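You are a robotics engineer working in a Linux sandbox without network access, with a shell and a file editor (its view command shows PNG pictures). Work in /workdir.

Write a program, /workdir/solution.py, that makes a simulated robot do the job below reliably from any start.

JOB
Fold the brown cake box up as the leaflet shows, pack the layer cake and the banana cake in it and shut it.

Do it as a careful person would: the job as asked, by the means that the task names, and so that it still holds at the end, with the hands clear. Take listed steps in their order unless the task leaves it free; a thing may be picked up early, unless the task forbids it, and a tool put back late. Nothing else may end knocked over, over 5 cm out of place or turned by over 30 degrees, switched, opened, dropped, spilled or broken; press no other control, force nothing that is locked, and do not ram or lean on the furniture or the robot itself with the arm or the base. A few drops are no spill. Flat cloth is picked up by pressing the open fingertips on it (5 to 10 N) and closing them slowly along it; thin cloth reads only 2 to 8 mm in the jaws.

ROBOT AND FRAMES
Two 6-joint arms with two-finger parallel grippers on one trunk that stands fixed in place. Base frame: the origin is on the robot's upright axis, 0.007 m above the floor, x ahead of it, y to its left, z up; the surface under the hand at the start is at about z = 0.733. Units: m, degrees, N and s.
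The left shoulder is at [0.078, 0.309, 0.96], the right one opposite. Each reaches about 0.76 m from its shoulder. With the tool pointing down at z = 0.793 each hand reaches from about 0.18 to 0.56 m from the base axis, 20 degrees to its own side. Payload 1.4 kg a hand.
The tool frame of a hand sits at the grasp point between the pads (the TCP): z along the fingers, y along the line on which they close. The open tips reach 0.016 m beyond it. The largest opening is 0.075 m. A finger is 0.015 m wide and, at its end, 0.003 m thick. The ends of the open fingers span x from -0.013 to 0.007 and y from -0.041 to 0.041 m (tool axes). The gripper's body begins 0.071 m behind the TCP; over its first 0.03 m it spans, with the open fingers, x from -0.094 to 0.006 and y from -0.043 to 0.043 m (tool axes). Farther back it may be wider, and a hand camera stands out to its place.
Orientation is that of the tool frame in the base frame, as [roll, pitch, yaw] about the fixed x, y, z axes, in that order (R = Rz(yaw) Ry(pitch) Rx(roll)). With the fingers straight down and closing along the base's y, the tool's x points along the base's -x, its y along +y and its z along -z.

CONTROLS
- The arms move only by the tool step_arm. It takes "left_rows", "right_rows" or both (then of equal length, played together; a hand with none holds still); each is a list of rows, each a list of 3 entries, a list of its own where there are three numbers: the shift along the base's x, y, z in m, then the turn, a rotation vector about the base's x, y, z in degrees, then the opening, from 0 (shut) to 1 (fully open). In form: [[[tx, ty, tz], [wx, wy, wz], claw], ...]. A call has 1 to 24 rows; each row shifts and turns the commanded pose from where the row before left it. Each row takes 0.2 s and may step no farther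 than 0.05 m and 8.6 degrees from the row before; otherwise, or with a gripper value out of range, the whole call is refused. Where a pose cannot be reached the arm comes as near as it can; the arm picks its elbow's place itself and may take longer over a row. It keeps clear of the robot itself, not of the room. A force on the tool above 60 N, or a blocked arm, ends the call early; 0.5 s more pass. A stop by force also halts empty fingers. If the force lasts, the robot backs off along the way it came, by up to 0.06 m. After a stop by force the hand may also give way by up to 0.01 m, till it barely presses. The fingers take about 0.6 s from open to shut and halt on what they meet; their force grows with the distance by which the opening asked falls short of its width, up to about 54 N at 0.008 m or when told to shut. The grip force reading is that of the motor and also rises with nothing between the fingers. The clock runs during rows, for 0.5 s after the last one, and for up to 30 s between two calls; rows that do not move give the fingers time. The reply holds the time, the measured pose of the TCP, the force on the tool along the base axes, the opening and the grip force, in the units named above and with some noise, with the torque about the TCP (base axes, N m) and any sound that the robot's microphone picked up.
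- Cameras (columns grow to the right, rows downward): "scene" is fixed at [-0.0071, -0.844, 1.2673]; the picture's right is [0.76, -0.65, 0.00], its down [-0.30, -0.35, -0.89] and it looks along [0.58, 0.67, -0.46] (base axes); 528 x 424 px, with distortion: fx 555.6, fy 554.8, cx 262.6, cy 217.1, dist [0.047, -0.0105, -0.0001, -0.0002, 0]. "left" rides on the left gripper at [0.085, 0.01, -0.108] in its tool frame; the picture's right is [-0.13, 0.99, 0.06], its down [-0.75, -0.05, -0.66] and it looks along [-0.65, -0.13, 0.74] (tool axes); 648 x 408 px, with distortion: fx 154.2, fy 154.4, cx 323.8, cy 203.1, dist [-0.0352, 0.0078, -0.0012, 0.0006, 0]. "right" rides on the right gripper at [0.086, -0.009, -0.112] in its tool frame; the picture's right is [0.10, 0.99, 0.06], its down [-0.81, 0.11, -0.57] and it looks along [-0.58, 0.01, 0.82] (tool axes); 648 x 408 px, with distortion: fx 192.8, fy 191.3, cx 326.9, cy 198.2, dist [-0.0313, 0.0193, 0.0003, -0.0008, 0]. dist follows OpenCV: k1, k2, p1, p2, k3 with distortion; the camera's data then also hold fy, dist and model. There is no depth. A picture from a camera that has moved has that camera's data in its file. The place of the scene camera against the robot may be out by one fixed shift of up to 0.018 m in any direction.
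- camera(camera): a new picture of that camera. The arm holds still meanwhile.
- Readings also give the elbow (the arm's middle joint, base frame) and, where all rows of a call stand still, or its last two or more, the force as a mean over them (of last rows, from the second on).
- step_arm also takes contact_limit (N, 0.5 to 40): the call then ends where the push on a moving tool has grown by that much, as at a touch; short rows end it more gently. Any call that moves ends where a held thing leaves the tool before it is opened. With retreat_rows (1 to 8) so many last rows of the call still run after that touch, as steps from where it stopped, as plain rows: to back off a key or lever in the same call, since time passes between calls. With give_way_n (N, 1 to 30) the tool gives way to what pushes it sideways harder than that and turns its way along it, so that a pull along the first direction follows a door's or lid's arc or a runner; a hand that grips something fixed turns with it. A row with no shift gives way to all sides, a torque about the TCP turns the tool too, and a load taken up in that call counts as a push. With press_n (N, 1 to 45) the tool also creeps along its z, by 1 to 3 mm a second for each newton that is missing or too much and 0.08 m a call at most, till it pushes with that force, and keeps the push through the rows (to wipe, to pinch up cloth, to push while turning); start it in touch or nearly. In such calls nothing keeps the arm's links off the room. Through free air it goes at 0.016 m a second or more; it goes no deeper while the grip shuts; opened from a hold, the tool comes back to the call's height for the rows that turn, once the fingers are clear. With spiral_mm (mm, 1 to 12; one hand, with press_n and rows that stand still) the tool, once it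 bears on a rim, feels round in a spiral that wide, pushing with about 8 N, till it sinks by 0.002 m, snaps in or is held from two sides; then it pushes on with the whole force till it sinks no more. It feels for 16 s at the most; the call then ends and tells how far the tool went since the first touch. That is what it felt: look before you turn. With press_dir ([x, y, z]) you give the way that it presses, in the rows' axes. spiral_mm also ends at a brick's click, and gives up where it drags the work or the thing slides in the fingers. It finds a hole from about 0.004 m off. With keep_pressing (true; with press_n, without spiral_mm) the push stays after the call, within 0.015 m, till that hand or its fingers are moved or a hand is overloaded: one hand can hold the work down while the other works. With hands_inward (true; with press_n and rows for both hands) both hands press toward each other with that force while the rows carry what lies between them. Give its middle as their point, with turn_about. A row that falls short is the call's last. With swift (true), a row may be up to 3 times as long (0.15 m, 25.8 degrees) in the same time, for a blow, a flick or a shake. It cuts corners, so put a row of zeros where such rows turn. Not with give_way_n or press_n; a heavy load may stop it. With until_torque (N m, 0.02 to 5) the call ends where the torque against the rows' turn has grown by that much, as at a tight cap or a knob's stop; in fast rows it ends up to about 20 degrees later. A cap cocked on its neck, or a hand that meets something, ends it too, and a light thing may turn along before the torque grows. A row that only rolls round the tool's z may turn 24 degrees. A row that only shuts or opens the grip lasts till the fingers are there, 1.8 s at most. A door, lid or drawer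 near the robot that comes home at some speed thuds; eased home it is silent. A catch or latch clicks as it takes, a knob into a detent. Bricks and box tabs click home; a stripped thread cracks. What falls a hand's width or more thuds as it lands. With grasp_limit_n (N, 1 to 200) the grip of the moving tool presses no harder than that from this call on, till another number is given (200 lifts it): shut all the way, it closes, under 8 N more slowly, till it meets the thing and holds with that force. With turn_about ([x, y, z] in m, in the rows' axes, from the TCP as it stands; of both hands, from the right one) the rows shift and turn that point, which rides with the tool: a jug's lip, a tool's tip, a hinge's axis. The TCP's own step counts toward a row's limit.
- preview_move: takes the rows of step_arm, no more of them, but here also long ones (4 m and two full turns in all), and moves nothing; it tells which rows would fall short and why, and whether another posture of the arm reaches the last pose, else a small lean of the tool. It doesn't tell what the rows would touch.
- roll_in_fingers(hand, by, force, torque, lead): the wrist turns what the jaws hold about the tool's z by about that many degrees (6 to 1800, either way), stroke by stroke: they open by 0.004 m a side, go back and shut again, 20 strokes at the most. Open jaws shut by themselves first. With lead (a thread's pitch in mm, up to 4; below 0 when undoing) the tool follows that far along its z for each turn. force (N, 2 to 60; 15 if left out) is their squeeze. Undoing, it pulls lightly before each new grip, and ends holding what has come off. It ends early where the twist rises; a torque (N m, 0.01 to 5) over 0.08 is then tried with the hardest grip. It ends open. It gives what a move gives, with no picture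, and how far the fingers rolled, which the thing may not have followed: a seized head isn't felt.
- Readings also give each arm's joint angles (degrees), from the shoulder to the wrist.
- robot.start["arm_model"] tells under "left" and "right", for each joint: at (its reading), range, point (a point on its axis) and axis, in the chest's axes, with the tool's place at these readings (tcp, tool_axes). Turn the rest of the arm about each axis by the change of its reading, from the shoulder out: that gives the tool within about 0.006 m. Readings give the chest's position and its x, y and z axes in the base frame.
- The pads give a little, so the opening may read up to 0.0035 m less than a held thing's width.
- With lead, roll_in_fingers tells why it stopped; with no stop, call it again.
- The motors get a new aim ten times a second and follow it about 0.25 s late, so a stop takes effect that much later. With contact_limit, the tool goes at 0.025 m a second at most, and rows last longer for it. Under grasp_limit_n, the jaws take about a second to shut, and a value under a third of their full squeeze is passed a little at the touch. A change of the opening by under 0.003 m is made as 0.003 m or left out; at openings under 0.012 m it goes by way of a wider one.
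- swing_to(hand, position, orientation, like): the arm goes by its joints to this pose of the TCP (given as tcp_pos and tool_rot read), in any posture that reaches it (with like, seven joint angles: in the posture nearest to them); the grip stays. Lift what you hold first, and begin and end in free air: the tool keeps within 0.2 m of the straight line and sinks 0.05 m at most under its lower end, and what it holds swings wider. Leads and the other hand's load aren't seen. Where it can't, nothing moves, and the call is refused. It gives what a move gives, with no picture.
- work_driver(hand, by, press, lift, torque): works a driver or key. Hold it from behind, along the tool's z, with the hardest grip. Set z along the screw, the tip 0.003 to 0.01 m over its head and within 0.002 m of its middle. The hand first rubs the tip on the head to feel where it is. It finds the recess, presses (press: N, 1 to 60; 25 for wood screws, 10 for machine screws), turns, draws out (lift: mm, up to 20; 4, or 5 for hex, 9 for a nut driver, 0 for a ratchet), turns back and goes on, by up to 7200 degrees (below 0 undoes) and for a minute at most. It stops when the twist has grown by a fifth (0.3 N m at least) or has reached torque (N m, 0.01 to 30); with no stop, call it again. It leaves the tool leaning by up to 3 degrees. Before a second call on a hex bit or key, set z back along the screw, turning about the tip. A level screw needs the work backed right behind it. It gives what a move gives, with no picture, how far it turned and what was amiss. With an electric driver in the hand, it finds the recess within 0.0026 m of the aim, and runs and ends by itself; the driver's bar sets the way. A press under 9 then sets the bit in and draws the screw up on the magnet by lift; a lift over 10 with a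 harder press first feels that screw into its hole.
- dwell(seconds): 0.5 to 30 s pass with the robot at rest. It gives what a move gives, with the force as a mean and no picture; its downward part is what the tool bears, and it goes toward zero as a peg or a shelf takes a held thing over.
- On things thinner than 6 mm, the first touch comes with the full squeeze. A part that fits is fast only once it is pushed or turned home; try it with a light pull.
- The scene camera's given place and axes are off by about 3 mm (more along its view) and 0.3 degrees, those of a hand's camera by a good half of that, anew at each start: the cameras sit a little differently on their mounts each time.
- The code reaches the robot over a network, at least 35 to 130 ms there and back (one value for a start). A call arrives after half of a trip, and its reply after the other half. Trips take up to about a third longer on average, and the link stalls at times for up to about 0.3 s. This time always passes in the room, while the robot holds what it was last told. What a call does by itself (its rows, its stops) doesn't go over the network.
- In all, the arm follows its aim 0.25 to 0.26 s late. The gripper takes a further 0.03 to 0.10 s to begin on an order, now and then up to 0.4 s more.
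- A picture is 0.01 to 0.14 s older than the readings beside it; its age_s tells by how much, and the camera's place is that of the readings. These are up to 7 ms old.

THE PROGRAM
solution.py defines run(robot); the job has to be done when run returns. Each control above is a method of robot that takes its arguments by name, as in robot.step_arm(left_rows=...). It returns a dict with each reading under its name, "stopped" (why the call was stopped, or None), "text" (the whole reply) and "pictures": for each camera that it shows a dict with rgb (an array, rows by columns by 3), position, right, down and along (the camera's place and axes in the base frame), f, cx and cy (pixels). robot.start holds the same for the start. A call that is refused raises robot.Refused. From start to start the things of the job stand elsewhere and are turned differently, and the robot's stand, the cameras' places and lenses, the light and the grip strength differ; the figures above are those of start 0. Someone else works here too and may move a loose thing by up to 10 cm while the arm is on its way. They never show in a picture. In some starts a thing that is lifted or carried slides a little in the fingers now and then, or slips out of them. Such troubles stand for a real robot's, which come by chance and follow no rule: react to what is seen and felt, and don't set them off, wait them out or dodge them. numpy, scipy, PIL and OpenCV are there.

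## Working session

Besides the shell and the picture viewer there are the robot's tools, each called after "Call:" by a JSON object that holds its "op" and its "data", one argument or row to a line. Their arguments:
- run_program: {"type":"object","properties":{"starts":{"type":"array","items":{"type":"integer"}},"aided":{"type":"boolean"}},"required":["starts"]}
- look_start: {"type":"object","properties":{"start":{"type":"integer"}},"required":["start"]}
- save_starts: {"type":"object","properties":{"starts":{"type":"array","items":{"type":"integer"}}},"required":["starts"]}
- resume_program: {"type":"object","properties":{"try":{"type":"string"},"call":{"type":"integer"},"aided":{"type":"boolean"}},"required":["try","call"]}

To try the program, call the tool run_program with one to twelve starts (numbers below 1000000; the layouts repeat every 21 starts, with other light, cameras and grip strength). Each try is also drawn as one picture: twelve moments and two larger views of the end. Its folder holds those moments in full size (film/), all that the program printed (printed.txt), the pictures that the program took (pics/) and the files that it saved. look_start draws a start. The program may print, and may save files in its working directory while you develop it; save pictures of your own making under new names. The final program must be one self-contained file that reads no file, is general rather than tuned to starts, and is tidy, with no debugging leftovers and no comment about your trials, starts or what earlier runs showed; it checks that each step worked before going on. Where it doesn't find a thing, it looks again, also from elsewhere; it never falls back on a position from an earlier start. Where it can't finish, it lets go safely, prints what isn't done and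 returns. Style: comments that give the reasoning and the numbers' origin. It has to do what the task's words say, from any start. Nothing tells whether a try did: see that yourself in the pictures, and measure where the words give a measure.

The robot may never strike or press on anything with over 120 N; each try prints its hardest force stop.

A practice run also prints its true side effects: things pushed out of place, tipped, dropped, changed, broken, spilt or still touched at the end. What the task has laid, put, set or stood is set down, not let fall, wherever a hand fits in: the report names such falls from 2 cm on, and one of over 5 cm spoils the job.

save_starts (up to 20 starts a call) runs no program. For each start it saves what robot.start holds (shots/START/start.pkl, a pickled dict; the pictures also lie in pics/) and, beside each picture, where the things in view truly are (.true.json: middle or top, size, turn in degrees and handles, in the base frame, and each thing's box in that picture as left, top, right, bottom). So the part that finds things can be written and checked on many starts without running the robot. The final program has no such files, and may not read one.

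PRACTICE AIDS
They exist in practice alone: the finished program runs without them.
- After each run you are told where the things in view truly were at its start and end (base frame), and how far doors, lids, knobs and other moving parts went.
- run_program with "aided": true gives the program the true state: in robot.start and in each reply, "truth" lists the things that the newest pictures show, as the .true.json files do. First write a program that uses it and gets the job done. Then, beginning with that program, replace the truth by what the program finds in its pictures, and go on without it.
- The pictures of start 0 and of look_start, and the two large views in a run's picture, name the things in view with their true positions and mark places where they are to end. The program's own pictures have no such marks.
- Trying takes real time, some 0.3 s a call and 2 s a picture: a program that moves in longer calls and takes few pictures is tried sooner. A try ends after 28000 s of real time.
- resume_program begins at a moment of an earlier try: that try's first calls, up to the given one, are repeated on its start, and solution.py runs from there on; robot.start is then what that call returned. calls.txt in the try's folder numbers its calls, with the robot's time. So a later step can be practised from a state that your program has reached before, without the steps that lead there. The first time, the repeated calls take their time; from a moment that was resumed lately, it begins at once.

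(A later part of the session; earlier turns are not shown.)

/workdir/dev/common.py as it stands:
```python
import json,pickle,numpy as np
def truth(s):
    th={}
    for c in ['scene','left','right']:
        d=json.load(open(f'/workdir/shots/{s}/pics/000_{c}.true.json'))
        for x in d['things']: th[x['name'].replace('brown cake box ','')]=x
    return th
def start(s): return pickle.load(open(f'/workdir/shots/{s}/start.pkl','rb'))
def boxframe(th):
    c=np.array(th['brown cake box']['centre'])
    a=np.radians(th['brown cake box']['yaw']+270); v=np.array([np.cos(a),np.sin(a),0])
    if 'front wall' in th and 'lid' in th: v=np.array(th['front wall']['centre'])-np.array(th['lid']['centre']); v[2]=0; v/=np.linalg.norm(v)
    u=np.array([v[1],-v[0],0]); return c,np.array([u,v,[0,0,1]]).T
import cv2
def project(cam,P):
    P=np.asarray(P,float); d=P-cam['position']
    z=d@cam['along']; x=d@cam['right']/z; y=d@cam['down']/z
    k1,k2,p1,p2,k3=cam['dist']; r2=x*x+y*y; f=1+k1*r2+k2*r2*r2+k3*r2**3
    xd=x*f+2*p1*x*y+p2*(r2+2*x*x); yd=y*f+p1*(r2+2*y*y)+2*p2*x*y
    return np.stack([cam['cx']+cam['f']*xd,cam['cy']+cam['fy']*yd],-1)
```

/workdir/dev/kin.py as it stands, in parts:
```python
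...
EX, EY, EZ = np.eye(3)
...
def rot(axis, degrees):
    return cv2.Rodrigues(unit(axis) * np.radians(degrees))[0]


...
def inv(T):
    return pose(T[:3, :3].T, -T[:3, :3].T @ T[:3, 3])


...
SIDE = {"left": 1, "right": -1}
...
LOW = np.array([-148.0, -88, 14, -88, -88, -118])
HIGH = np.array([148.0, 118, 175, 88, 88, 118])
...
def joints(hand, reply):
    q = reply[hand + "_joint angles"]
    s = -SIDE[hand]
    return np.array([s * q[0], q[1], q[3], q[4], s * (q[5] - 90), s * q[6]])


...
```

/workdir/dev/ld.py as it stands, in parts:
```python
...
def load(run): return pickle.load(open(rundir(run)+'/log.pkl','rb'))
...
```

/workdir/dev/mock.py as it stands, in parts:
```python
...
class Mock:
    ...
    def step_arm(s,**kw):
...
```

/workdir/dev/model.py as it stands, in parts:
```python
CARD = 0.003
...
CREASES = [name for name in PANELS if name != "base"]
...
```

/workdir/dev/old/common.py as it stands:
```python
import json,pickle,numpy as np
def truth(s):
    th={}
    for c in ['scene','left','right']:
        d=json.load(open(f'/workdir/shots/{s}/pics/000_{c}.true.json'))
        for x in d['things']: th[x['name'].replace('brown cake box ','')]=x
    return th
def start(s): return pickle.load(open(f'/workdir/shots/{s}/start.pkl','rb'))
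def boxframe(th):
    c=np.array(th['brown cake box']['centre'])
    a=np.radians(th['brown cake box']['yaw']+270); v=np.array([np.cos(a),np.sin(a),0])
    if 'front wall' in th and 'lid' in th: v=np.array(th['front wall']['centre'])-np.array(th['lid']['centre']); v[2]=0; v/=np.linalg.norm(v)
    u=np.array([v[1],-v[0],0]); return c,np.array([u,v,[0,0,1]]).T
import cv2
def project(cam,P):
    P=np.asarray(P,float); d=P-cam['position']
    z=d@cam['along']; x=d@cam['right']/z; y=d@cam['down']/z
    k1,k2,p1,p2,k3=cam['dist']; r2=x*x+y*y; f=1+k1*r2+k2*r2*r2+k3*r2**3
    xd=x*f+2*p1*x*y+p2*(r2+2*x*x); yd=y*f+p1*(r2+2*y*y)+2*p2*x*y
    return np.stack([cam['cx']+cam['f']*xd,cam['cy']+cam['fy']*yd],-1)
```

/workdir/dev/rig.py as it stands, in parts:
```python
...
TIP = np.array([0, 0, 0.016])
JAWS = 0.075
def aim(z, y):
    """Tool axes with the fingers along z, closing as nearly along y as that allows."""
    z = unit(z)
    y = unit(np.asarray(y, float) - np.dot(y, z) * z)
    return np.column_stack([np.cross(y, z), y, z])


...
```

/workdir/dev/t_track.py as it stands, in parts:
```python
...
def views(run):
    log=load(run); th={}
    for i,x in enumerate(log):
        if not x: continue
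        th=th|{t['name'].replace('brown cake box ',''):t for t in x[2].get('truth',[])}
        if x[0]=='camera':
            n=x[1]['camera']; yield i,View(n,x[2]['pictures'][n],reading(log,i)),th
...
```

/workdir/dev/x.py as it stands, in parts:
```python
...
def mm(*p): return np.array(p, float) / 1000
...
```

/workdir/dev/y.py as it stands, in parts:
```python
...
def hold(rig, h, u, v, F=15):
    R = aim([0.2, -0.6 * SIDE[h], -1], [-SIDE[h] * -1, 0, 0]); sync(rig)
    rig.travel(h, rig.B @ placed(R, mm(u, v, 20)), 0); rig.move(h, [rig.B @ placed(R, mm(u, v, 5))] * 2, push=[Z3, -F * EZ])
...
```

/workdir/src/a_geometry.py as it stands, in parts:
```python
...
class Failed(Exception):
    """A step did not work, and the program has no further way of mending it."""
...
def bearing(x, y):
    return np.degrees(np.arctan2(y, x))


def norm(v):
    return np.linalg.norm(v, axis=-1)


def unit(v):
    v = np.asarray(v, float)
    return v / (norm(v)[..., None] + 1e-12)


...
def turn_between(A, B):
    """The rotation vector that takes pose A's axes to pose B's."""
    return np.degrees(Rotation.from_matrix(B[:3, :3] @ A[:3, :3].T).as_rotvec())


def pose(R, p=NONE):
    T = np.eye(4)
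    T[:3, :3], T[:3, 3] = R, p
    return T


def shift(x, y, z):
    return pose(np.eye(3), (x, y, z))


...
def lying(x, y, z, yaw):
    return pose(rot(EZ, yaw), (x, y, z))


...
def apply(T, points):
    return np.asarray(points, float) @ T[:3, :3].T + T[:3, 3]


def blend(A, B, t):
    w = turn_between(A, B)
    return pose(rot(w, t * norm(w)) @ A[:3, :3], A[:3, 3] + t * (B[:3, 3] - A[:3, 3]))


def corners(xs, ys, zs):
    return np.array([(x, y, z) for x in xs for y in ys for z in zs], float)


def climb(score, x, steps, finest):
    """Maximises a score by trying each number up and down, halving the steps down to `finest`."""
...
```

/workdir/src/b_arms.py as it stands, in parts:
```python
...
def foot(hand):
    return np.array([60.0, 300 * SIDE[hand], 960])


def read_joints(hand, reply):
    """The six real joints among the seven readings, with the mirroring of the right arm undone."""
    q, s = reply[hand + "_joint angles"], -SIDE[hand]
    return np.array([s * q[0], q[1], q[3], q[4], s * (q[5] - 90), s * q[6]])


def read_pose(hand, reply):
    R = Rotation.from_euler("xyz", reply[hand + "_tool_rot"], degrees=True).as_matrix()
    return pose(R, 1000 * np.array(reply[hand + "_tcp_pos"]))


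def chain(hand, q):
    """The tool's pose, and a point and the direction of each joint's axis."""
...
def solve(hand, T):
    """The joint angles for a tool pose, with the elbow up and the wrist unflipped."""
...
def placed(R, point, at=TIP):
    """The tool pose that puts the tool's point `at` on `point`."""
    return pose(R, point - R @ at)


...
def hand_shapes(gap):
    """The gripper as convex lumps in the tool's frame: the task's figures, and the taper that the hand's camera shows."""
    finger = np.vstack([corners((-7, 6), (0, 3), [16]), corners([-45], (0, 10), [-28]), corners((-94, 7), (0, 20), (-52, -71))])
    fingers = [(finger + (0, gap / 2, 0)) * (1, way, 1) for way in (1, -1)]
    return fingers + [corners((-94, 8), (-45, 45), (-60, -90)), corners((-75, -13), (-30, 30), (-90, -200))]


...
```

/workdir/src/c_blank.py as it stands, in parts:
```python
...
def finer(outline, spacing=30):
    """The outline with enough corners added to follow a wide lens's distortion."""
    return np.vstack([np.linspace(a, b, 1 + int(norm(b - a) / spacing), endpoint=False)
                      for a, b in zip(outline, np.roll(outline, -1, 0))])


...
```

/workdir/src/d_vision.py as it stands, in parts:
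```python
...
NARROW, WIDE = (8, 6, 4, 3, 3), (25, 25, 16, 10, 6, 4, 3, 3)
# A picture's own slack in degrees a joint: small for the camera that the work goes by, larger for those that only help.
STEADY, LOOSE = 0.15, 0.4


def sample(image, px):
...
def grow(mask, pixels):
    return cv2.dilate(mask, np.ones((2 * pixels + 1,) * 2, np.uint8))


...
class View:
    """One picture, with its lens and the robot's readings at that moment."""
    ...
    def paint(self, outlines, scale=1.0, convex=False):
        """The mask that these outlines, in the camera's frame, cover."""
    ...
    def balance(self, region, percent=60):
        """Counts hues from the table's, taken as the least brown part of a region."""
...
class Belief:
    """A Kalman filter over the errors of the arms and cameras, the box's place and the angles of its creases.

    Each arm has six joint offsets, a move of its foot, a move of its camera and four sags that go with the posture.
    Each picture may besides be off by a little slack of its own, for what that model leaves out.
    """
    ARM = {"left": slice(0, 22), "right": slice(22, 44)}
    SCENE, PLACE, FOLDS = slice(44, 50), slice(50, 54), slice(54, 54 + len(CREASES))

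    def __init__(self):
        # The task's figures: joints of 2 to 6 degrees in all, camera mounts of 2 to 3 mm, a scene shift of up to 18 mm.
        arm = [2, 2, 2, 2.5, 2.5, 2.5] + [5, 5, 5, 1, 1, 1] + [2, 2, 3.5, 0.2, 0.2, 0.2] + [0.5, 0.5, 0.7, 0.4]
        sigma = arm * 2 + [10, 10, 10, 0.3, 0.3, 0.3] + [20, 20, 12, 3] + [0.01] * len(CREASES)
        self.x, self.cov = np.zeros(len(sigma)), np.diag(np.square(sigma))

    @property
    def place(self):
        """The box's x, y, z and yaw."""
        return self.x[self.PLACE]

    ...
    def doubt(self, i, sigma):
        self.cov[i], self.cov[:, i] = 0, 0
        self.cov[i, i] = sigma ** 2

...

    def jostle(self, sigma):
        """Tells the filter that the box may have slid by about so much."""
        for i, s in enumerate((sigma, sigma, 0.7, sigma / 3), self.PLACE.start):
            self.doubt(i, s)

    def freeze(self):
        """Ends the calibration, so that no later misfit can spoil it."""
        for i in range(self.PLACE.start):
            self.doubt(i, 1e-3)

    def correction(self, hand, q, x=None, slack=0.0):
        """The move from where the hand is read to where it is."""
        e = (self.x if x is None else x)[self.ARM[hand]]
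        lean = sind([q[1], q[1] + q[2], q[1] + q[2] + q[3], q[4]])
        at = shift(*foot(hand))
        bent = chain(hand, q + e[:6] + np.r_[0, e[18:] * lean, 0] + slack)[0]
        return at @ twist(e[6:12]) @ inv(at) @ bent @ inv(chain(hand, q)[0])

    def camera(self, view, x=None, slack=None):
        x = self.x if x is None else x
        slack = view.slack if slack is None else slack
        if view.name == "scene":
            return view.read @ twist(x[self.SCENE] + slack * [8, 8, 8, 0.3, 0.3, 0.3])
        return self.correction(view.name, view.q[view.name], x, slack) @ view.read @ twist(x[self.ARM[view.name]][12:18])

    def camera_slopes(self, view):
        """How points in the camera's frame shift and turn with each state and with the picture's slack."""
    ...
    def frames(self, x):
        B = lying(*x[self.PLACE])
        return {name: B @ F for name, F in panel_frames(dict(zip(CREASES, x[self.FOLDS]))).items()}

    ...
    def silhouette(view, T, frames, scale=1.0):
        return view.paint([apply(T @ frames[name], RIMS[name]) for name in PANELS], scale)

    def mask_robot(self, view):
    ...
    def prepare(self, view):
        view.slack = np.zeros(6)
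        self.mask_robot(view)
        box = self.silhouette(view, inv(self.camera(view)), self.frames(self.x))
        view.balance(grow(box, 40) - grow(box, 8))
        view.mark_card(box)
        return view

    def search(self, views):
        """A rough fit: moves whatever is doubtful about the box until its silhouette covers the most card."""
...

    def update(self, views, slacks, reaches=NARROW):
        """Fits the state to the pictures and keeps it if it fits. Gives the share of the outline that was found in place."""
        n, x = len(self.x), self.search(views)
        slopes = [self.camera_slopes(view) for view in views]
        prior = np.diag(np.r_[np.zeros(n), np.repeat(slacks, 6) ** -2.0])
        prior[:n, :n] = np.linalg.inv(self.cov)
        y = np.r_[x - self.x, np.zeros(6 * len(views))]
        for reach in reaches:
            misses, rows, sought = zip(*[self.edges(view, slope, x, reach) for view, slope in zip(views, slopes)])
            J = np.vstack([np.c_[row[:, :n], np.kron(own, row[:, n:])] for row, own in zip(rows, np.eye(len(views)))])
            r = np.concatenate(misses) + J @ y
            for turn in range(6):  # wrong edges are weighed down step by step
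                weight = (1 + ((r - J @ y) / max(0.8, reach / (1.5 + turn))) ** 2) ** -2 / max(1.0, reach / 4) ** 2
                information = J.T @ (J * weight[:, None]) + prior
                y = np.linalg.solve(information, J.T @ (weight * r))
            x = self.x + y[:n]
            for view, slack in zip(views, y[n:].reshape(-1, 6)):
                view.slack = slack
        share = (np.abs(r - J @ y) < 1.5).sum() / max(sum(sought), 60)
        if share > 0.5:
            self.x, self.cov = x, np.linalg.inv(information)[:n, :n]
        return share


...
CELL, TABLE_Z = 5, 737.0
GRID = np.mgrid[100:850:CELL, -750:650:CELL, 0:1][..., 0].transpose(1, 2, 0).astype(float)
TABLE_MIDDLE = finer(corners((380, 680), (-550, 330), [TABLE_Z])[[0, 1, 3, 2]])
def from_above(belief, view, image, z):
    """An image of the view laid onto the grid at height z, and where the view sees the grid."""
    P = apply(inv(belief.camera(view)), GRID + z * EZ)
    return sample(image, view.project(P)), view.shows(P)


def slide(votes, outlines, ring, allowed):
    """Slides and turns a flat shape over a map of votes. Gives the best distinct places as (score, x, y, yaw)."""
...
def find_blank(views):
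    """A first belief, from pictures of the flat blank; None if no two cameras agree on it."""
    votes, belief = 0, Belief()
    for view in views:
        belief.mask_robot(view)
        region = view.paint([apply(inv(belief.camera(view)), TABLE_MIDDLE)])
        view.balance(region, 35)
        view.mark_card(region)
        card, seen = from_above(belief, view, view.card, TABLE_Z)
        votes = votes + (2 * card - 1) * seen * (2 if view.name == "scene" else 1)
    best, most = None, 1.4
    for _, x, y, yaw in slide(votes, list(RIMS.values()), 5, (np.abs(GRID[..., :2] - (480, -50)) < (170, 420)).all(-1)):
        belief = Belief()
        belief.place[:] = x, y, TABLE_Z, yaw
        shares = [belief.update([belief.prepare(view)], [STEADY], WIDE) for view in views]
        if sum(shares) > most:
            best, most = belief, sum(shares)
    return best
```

```bash
cd /workdir/src; python3 - <<'E'
p='d_vision.py'; s=open(p).read()
s=s.replace('''    def update(self, views, slacks, reaches=NARROW):
        """Fits the state to the pictures and keeps it if it fits. Gives the share of the outline that was found in place."""
        n, x = len(self.x), self.search(views)
        slopes = [self.camera_slopes(view) for view in views]
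        prior = np.diag(np.r_[np.zeros(n), np.repeat(slacks, 6) ** -2.0])
''','''    def fitted(self, views, reaches=NARROW):
        """The belief that these pictures lead to, and for each the share of the outline that was found in place."""
        n, x = len(self.x), self.search([self.prepare(view) for view in views])
        slopes = [self.camera_slopes(view) for view in views]
        prior = np.diag(np.r_[np.zeros(n), np.repeat([STEADY] + [LOOSE] * (len(views) - 1), 6) ** -2.0])
''')
s=s.replace('''        share = (np.abs(r - J @ y) < 1.5).sum() / max(sum(sought), 60)
        if share > 0.5:
            self.x, self.cov = x, np.linalg.inv(information)[:n, :n]
        return share
''','''        hits = np.split(np.abs(r - J @ y) < 1.5, np.cumsum([len(miss) for miss in misses])[:-1])
        return Belief(x, np.linalg.inv(information)[:n, :n]), [hit.sum() / max(count, 50) for hit, count in zip(hits, sought)]
''')
s=s.replace('''    def __init__(self):
        # The task's figures: joints of 2 to 6 degrees in all, camera mounts of 2 to 3 mm, a scene shift of up to 18 mm.
        arm = [2, 2, 2, 2.5, 2.5, 2.5] + [5, 5, 5, 1, 1, 1] + [2, 2, 3.5, 0.2, 0.2, 0.2] + [0.5, 0.5, 0.7, 0.4]
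        sigma = arm * 2 + [10, 10, 10, 0.3, 0.3, 0.3] + [20, 20, 12, 3] + [0.01] * len(CREASES)
        self.x, self.cov = np.zeros(len(sigma)), np.diag(np.square(sigma))
''','''    def __init__(self, x=0 * SIGMA, cov=np.diag(SIGMA ** 2)):
        self.x, self.cov = x.copy(), cov.copy()
''')
s=s.replace('''slice(54, 54 + len(CREASES))
''','''slice(54, 54 + len(CREASES))
    # The task's figures: joints of 2 to 6 degrees in all, camera mounts of 2 to 3 mm, a scene shift of up to 18 mm.
    SIGMA = np.array(2 * ([2, 2, 2, 2.5, 2.5, 2.5] + [5, 5, 5, 1, 1, 1] + [2, 2, 3.5, 0.2, 0.2, 0.2] + [0.5, 0.5, 0.7, 0.4])
                     + [10, 10, 10, 0.3, 0.3, 0.3] + [20, 20, 12, 3] + [0.01] * len(CREASES))
''')
s=s.replace('''    def jostle(self, sigma):
        """Tells the filter that the box may have slid by about so much."""
        for i, s in enumerate((sigma, sigma, 0.7, sigma / 3), self.PLACE.start):
            self.doubt(i, s)
''','''    def jostled(self, sigma):
        """This belief, given that the box may have slid by about so much."""
        belief = Belief(self.x, self.cov)
        for i, s in ((0, sigma), (1, sigma), (3, sigma / 3)):
            belief.doubt(self.PLACE.start + i, s)
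        return belief
''')
s=s.replace('''        for i in range(self.PLACE.start):
            self.doubt(i, 1e-3)
''','''        for i in (*range(self.PLACE.start), self.PLACE.start + 2):
            self.doubt(i, 1e-3)
''')
s=s.replace('''        belief = Belief()
        belief.place[:] = x, y, TABLE_Z, yaw
        shares = [belief.update([belief.prepare(view)], [STEADY], WIDE) for view in views]
        if sum(shares) > most:
            best, most = belief, sum(shares)
''','''        belief, total = Belief(), 0
        belief.place[:] = x, y, TABLE_Z, yaw
        for view in views:
            fit, (share,) = belief.fitted([view], WIDE)
            if share > FITS:
                belief, total = fit, total + share
        if total > most:
            best, most = belief, total
''')
s=s.replace('''STEADY, LOOSE = 0.15, 0.4
''','''STEADY, LOOSE = 0.15, 0.4
FITS = 0.62  # the share of the outline that a fit must find; a wrong fit can match about half
''')
s+='''

# ---------------------------------------------------------------- seeing the cakes

CAKES = ("layer cake", "banana cake")
CAKE_SIZE = np.array([124, 46, 31.5])  # of both, as measured on pictures; the fit allows for some percent more or less


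class Cake:
    """A cake as a block that lies at x, y, z (its underside) and yaw."""

    def __init__(self, name, x, y, z, yaw, percent=100):
        self.name, self.numbers = name, np.array([x, y, z, yaw, percent], float)
        self.frame, self.size = lying(x, y, z, yaw), CAKE_SIZE * percent / 100

    def rim(self, level=1, margin=0):
        """Its outline in the base frame, at the underside (0) or the top (1)."""
        x, y = self.size[:2] / 2 + margin
        return apply(self.frame, finer(corners((-x, x), (-y, y), [level * self.size[2]])[[0, 1, 3, 2]]))

    def patch(self, view, T, margin=0):
        """The pixels that have its colour: the layer cake has a green top on white sides, the banana cake is brown all over."""
        levels = (0.9, 1) if self.name == "layer cake" else (0.1, 1)
        return view.paint([apply(T, np.vstack([self.rim(level, margin) for level in levels]))], convex=True)


def cake_votes(name, view):
    """1 where a pixel has the cake's colour, -1 where it has the ground's. The line is drawn at a third of its depth of hue."""
    red, blue = view.hue[..., 0], view.hue[..., 1]
    depth = np.minimum(-red - 0.09, -red - blue - 0.12) if name == "layer cake" else np.minimum(red - blue - 0.18, red)
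    return np.float32(np.clip(depth / 0.04, -1, 1) * view.clear)


def fit_cake(belief, views, cake, steps=(10, 10, 0, 8, 3), beside_box=True):
    """The cake moved to where the pictures show it, and how well it stands out there (up to 1)."""
    cameras, votes = [inv(belief.camera(view)) for view in views], []
    for view, T in zip(views, cameras):
        belief.mask_robot(view)
        if beside_box:
            view.clear *= 1 - grow(belief.silhouette(view, T, belief.frames(belief.x)), 2)
        view.balance(cake.patch(view, T, 50) - cake.patch(view, T, 15), 100)
        votes.append(cake_votes(cake.name, view))

    def total(images, numbers, margin=0):
        patches = [Cake(cake.name, *numbers).patch(view, T, margin) for view, T in zip(views, cameras)]
        return sum(image[patch > 0].sum() for image, patch in zip(images, patches))

    found = climb(lambda numbers: total(votes, numbers) * (1 - ((numbers[4] - 100) / 30) ** 2), cake.numbers, steps, 0.4)
    clear = [view.clear for view in views]
    inside = total(votes, found) / max(total(clear, found), 150)
    around = (total(votes, found, 12) - total(votes, found)) / max(total(clear, found, 12) - total(clear, found), 100)
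    return Cake(cake.name, *found), min(inside, -around)


def find_cake(belief, views, name):
    """The cake on the table, from pictures that overlook it; None if they don't show it."""
    table, votes = belief.place[2] - CARD / 2, 0
    for view in views:
        T = inv(belief.camera(view))
        belief.mask_robot(view)
        view.clear *= 1 - grow(belief.silhouette(view, T, belief.frames(belief.x)), 2)
        view.balance(view.paint([apply(T, TABLE_MIDDLE)]), 100)
        votes = votes + np.multiply(*from_above(belief, view, cake_votes(name, view), table + CAKE_SIZE[2]))
    places = slide(votes, [Cake(name, 0, 0, 0, 0).rim()], 3, (np.abs(GRID[..., :2] - (550, 100)) < (250, 500)).all(-1))
    cake, quality = max((fit_cake(belief, views, Cake(name, x, y, table, yaw)) for _, x, y, yaw in places), key=lambda fit: fit[1])
    return cake if quality > 0.5 else None
'''
open(p,'w').write(s)
E
cat > e_rig.py <<'E'


# ---------------------------------------------------------------- moving

# The joints are springs, so a push is made by ordering a hand beyond its goal. All three figures come from comparing
# orders, readings and pictures under load.
STIFFNESS = np.array([80e3, 80e3, 80e3, 10e3, 10e3, 10e3])  # N mm a radian
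FRICTION = np.array([0.08, 0.27, 0.14, 0.13, 0.13, 0.13])  # degrees by which a joint comes to rest behind its order
FLEX = 0.15  # the links give by this share of the joints' give, unseen by the motors
CLEAR = 75  # travelling height of a hand's lowest point; the walls stand 55 high


class Upset(Failed):
    """A move was stopped or missed its hold. The step may be tried again after a new look."""


class Hand:
    """One arm, steered by where its tool truly is and by the push that it should exert at its point of contact."""

    def __init__(self, rig, name):
        self.rig, self.name = rig, name
        self.command = self.goal = read_pose(name, rig.reply)
        self.gap, self.push, self.contact = JAWS, NONE, TIP
        self.ordered, self.lead = read_joints(name, rig.reply), np.zeros(6)

    @property
    def width(self):
        return 1000 * self.rig.reply[self.name + "_grip_width"]

    @property
    def tool(self):
        q = read_joints(self.name, self.rig.reply)
        return self.rig.belief.correction(self.name, q, slack=-FLEX * self.give(q, self.push)) @ read_pose(self.name, self.rig.reply)

    @property
    def miss(self):
        return apply(self.goal, self.contact) - apply(self.tool, self.contact)

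    def levers(self, q):
        """How far the point of contact moves for a radian of each joint."""
        T, points, axes = chain(self.name, q)
        return np.cross(axes, apply(T, self.contact) - points)

    def give(self, q, push):
        return np.degrees(self.levers(q) @ push / STIFFNESS)

    def needed(self, limit):
        """The push that would take up most of what a loaded fingertip now misses its goal by."""
        J = self.levers(read_joints(self.name, self.rig.reply))
        push = self.push + 0.8 * np.linalg.solve(J.T @ (J / STIFFNESS[:, None]) + 0.7 * np.eye(3), self.miss)
        return push * min(1, limit / (norm(push) + 1e-9))

    def joints_for(self, T):
        q = solve(self.name, T)
        for _ in range(2):
            q = solve(self.name, inv(self.rig.belief.correction(self.name, q)) @ T)
        return q

    def room(self, *poses):
        return min(room(self.joints_for(T)) for T in poses)

    def way_round(self, poses_for):
        """The jaws are alike, so each grip can be made two ways round (1 or -1). Gives the one that suits the joints."""
        return max((1, -1), key=lambda way: self.room(*poses_for(way)))

    def order(self, T, push):
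        q = self.joints_for(T)
        q = q + self.give(q, push)
        self.lead, self.ordered = np.clip(self.lead + 2 * (q - self.ordered), -FRICTION, FRICTION), q
        return chain(self.name, np.clip(q + self.lead, LOW, HIGH))[0]

    def rebase(self):
        """In free air, takes the measured pose for the ordered one, which cancels the arm's sag."""
        self.command = chain(self.name, solve(self.name, read_pose(self.name, self.rig.reply)) + self.lead)[0]

    def move(self, path=None, gap=None, push=None, speed=150, **options):
        """Goes through poses, openings and pushes. Each is a list of waypoints, one value, or None to keep it."""
        legs = max(len(value) if isinstance(value, list) else 1 for value in (path, gap, push))
        lists = [value if isinstance(value, list) else [now if value is None else value] * legs
                 for value, now in ((path, self.goal), (gap, self.gap), (push, self.push))]
        steps = []
        for T, opening, force in zip(*lists):
            rows = max(1, norm((T - self.goal)[:3, 3]) / (0.2 * speed), norm(force - self.push) / 2.5,
                       norm(turn_between(self.goal, T)) / min(7.5, 0.08 * speed))
            steps += [(blend(self.goal, T, t), self.gap + t * (opening - self.gap), self.push + t * (force - self.push))
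                      for t in np.linspace(0, 1, int(np.ceil(rows)) + 1)[1:]]
            self.goal, self.gap, self.push = T, opening, force
        self.play(steps, options)

    def rows_for(self, steps):
        """As many of the steps as fit in a call, as rows, and the step that each row belongs to."""
        rows, owners = [], []
        for i, (T, gap, push) in enumerate(steps):
            order = self.order(T, push)
            stride, turn = (order - self.command)[:3, 3], turn_between(self.command, order)
            parts = 1 + int(max(norm(stride) / 49, norm(turn) / 8.5))
            if len(rows) + parts > 24:
                break
            rows += [[(stride / parts / 1000).tolist(), (turn / parts).tolist(), float(np.clip(gap / JAWS, 0, 1))]] * parts
            owners += [i] * parts
            self.command = order
        return rows, owners

    def play(self, steps, options):
        overloads = 0
        while steps:
            rows, owners = self.rows_for(steps)
            self.rig.take(self.rig.robot.step_arm(**{self.name + "_rows": rows}, **options))
            reply, done = self.rig.reply, owners[-1] + 1
            if reply["stopped"]:
                # A stop drops the orders of both hands, so the other one has to take up its push again.
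                for hand in self.rig.hands:
                    hand.command = read_pose(hand.name, reply)
                other = self.rig.other(self)
                if other.push.any() and "left the tool" in reply["stopped"]:
                    other.move()
                # A card that turns in the jaws counts as having left them, which is harmless. One overload is
                # met with less push, as the joints' friction counts toward the limit.
                if "left the tool" not in reply["stopped"]:
                    overloads += 1
                    if overloads > 1 or not self.push.any():
                        raise Upset(f"the {self.name} hand was stopped")
                    steps, self.push = [(T, gap, 0.7 * push) for T, gap, push in steps], 0.7 * self.push
                row = re.search(r"row (\d+)", reply["stopped"])
                done = owners[min(int(row[1]), len(owners)) - 1 if row else -1]
            short = re.search(r"short by ([\d.]+) m", reply["text"])
            if short and float(short[1]) > 0.015:
                raise Upset(f"the {self.name} hand fell short")
            steps = steps[done:]

    def settle(self, within=1.0):
        """Repeats the order till the hand, in free air, is where it should be."""
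        for _ in range(3):
            if norm(self.miss) > within:
                self.rebase()
                self.move()

    def raised(self, T, height):
        """The pose lifted until the whole hand is at least so high above the table."""
        lowest = apply(T, np.vstack(hand_shapes(JAWS) + [CAMERA_LUMP]))[:, 2].min()
        return shift(0, 0, max(0, self.rig.belief.place[2] + height - lowest)) @ T

    def travel(self, T, gap=None, height=CLEAR):
        """Goes up, across and down, each in a call of its own so that no corner is cut."""
        if self.push.any():
            self.move(push=NONE)
        self.contact = TIP
        A, B = self.raised(self.goal, height), self.raised(T, height)
        if A[2, 3] > self.goal[2, 3] + 1:
            self.move(A)
        self.rebase()
        # Across by the joints, so that the wrist turns the way that its stops allow.
        a, b = solve(self.name, A), solve(self.name, B)
        way = [self.raised(chain(self.name, q)[0], height) for q in np.linspace(a, b, int(np.abs(b - a).max() / 20) + 2)[1:-1]]
        self.move(way + [B], gap, speed=200)
        if B[2, 3] > T[2, 3]:
            self.settle(3)
            self.move(T, speed=120)

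    def overlook(self, point, R, height=120):
        """Opens the hand above a point, or as near as the arm gets, so that its camera sees what lies around it."""
        T = pose(R, (*point[:2], self.rig.belief.place[2] + height))
        easy = unit((point - foot(self.name)) * (1, 1, 0)) * 330 + foot(self.name)
        poses = [shift(*(easy - point)[:2] * t, 0) @ T for t in np.linspace(0, 1, 21)]
        self.travel(next((P for P in poses if self.room(P) > 3), poses[-1]), JAWS)

    def facing(self, point):
        """Tool axes with the fingers down and the camera looking along the arm toward a point."""
        return rot(EZ, bearing(*(point - foot(self.name))[:2])) @ DOWN

    def rest(self, height=CLEAR):
        """Stands aside, with the camera turned toward the work."""
        side = SIDE[self.name]
        self.travel(pose(rot(EZ, -30 * side) @ DOWN, (320, 380 * side - 40, self.rig.belief.place[2] + 170)), JAWS, height)

    def let_go(self):
        """Drops all push, opens a little and draws the fingers back, from wherever the hand has got to."""
        self.goal, self.push = self.tool, NONE
        self.move(gap=min(JAWS, self.width + 14), grasp_limit_n=200)
        self.move(shift(0, 0, 15) @ self.goal @ shift(0, 0, -35), speed=80)


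class Rig:
    """The robot, its latest readings and the belief about the scene."""

    def __init__(self, robot):
        self.robot, self.reply, self.belief, self.heard = robot, robot.start, Belief(), ""
        self.belief.place[2] = TABLE_Z
        self.hands = self.left, self.right = Hand(self, "left"), Hand(self, "right")

    def other(self, hand):
        return self.right if hand is self.left else self.left

    def take(self, reply):
        self.reply = reply
        self.heard += str(reply.get("heard") or "")

    def dwell(self, seconds):
        self.take(self.robot.dwell(seconds=seconds))

    def view(self, name):
        return View(name, self.robot.camera(camera=name)["pictures"][name], self.reply)

    def at(self, fingers, closing, point, at=TIP):
        """The tool pose with its point `at` on a point of the box; the two directions are in the box's frame too."""
        return self.belief.box @ placed(aim(fingers, closing), np.asarray(point, float), at)

    def track(self, views):
        """Fits the box to pictures, the first of which must agree. Failing that, allows for its having been moved."""
        moved = self.belief
        for attempt in range(3):
            if attempt == 2:
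                moved = Belief(self.belief.x, self.belief.cov)
                moved.place[:] = self.belief.jostled(50).fitted(views, WIDE)[0].place
            fit, shares = moved.jostled(10).fitted(views[:1] if attempt == 1 else views)
            if shares[0] > FITS:
                self.belief = fit
                return True
        return False

    def look(self, hand, u=0, v=0, R=None):
        """Measures the box from above its point (u, v), or else from elsewhere. Gives the creases' angles."""
        for du, dv, height in ((0, 0, 120), (0, 0, 190), (-50, 60, 170), (30, -60, 150)):
            point = apply(self.belief.box, (u + du, v + dv, 0))
            hand.overlook(point, hand.facing(point) if R is None else R, height)
            if self.track([self.view(hand.name), self.view("scene")]):
                return self.belief.folds
            R = None
        raise Failed("the box does not look as it should")
E
```

```text
(no output)
```

```bash
cd /workdir/dev; cat > t_cake.py <<'E'
from ld import *
for s in range(40):
    st=start(s); th=truth(s); c,R=boxframe(th); t=np.r_[c*1000,bearing(*R[:2,0])]
    vs=[View(n,st['pictures'][n],st) for n in ('scene','right','left')]
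    b=find_blank(vs); t0=time.time(); o=[]
    for n in CAKES:
        k=find_cake(b,vs,n); T=th[n]
        o.append(k and '%.0f %.0f %.0f'%(*(k.numbers[:2]-np.array(T['centre'][:2])*1e3-(b.place-t)[:2]),(k.numbers[3]-T['yaw']+90)%180-90))
    print(s,o,end=' ')
print(time.time()-t0)
E
python3 t_cake.py
```

```text
0 ['5 9 1', '-2 3 -1'] 1 ['2 6 1', '1 -3 -2'] 2 ['-1 2 0', '-0 -3 -0'] 3 ['5 8 -3', '-3 -1 0'] 4 ['1 1 -1', '-0 1 0'] 5 ['0 5 0', None] 6 ['6 -2 3', None] 7 ['1 2 1', None] 8 ['5 -5 1', '-3 -7 -1'] 9 ['-1 3 1', '-5 -4 -3'] 10 ['-3 -2 0', '-1 -1 0'] 11 ['-0 -3 2', None] 12 ['1 -7 -3', '1 -2 -1'] 13 ['6 9 0', '-1 -0 1'] 14 ['5 2 -2', None] 15 ['-2 -4 2', '-4 -3 -1'] 16 ['4 1 0', None] 17 ['-0 -0 -0', '-3 -3 -3'] 18 ['0 1 -2', '-0 -1 -0'] 19 ['5 -0 2', '3 2 0'] 20 ['-4 -2 1', None] 21 ['8 7 1', '-1 -2 -1'] 22 [None, None] 23 ['-3 -8 1', '-3 -3 2'] 24 ['11 -0 -2', None] 25 ['3 2 0', '0 1 0'] 26 [None, '-1 2 -2'] 27 ['3 -2 -1', '0 -4 -4'] 28 ['-1 3 1', '-3 0 2'] 29 [None, '-5 -7 1'] 30 ['-4 -4 0', None] 31 ['-1 -3 0', '0 -2 0'] 32 ['0 1 2', None] 33 ['-0 4 -2', '-2 -1 -2'] 34 ['-1 2 0', '-2 -2 0'] 35 ['11 -3 -5', None] 36 ['-2 1 0', '-0 -2 -1'] 37 ['0 1 1', None] 38 ['2 2 -1', '4 -3 -2'] 39 ['2 -2 2', '-1 -2 -0'] 1.1258299350738525
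```

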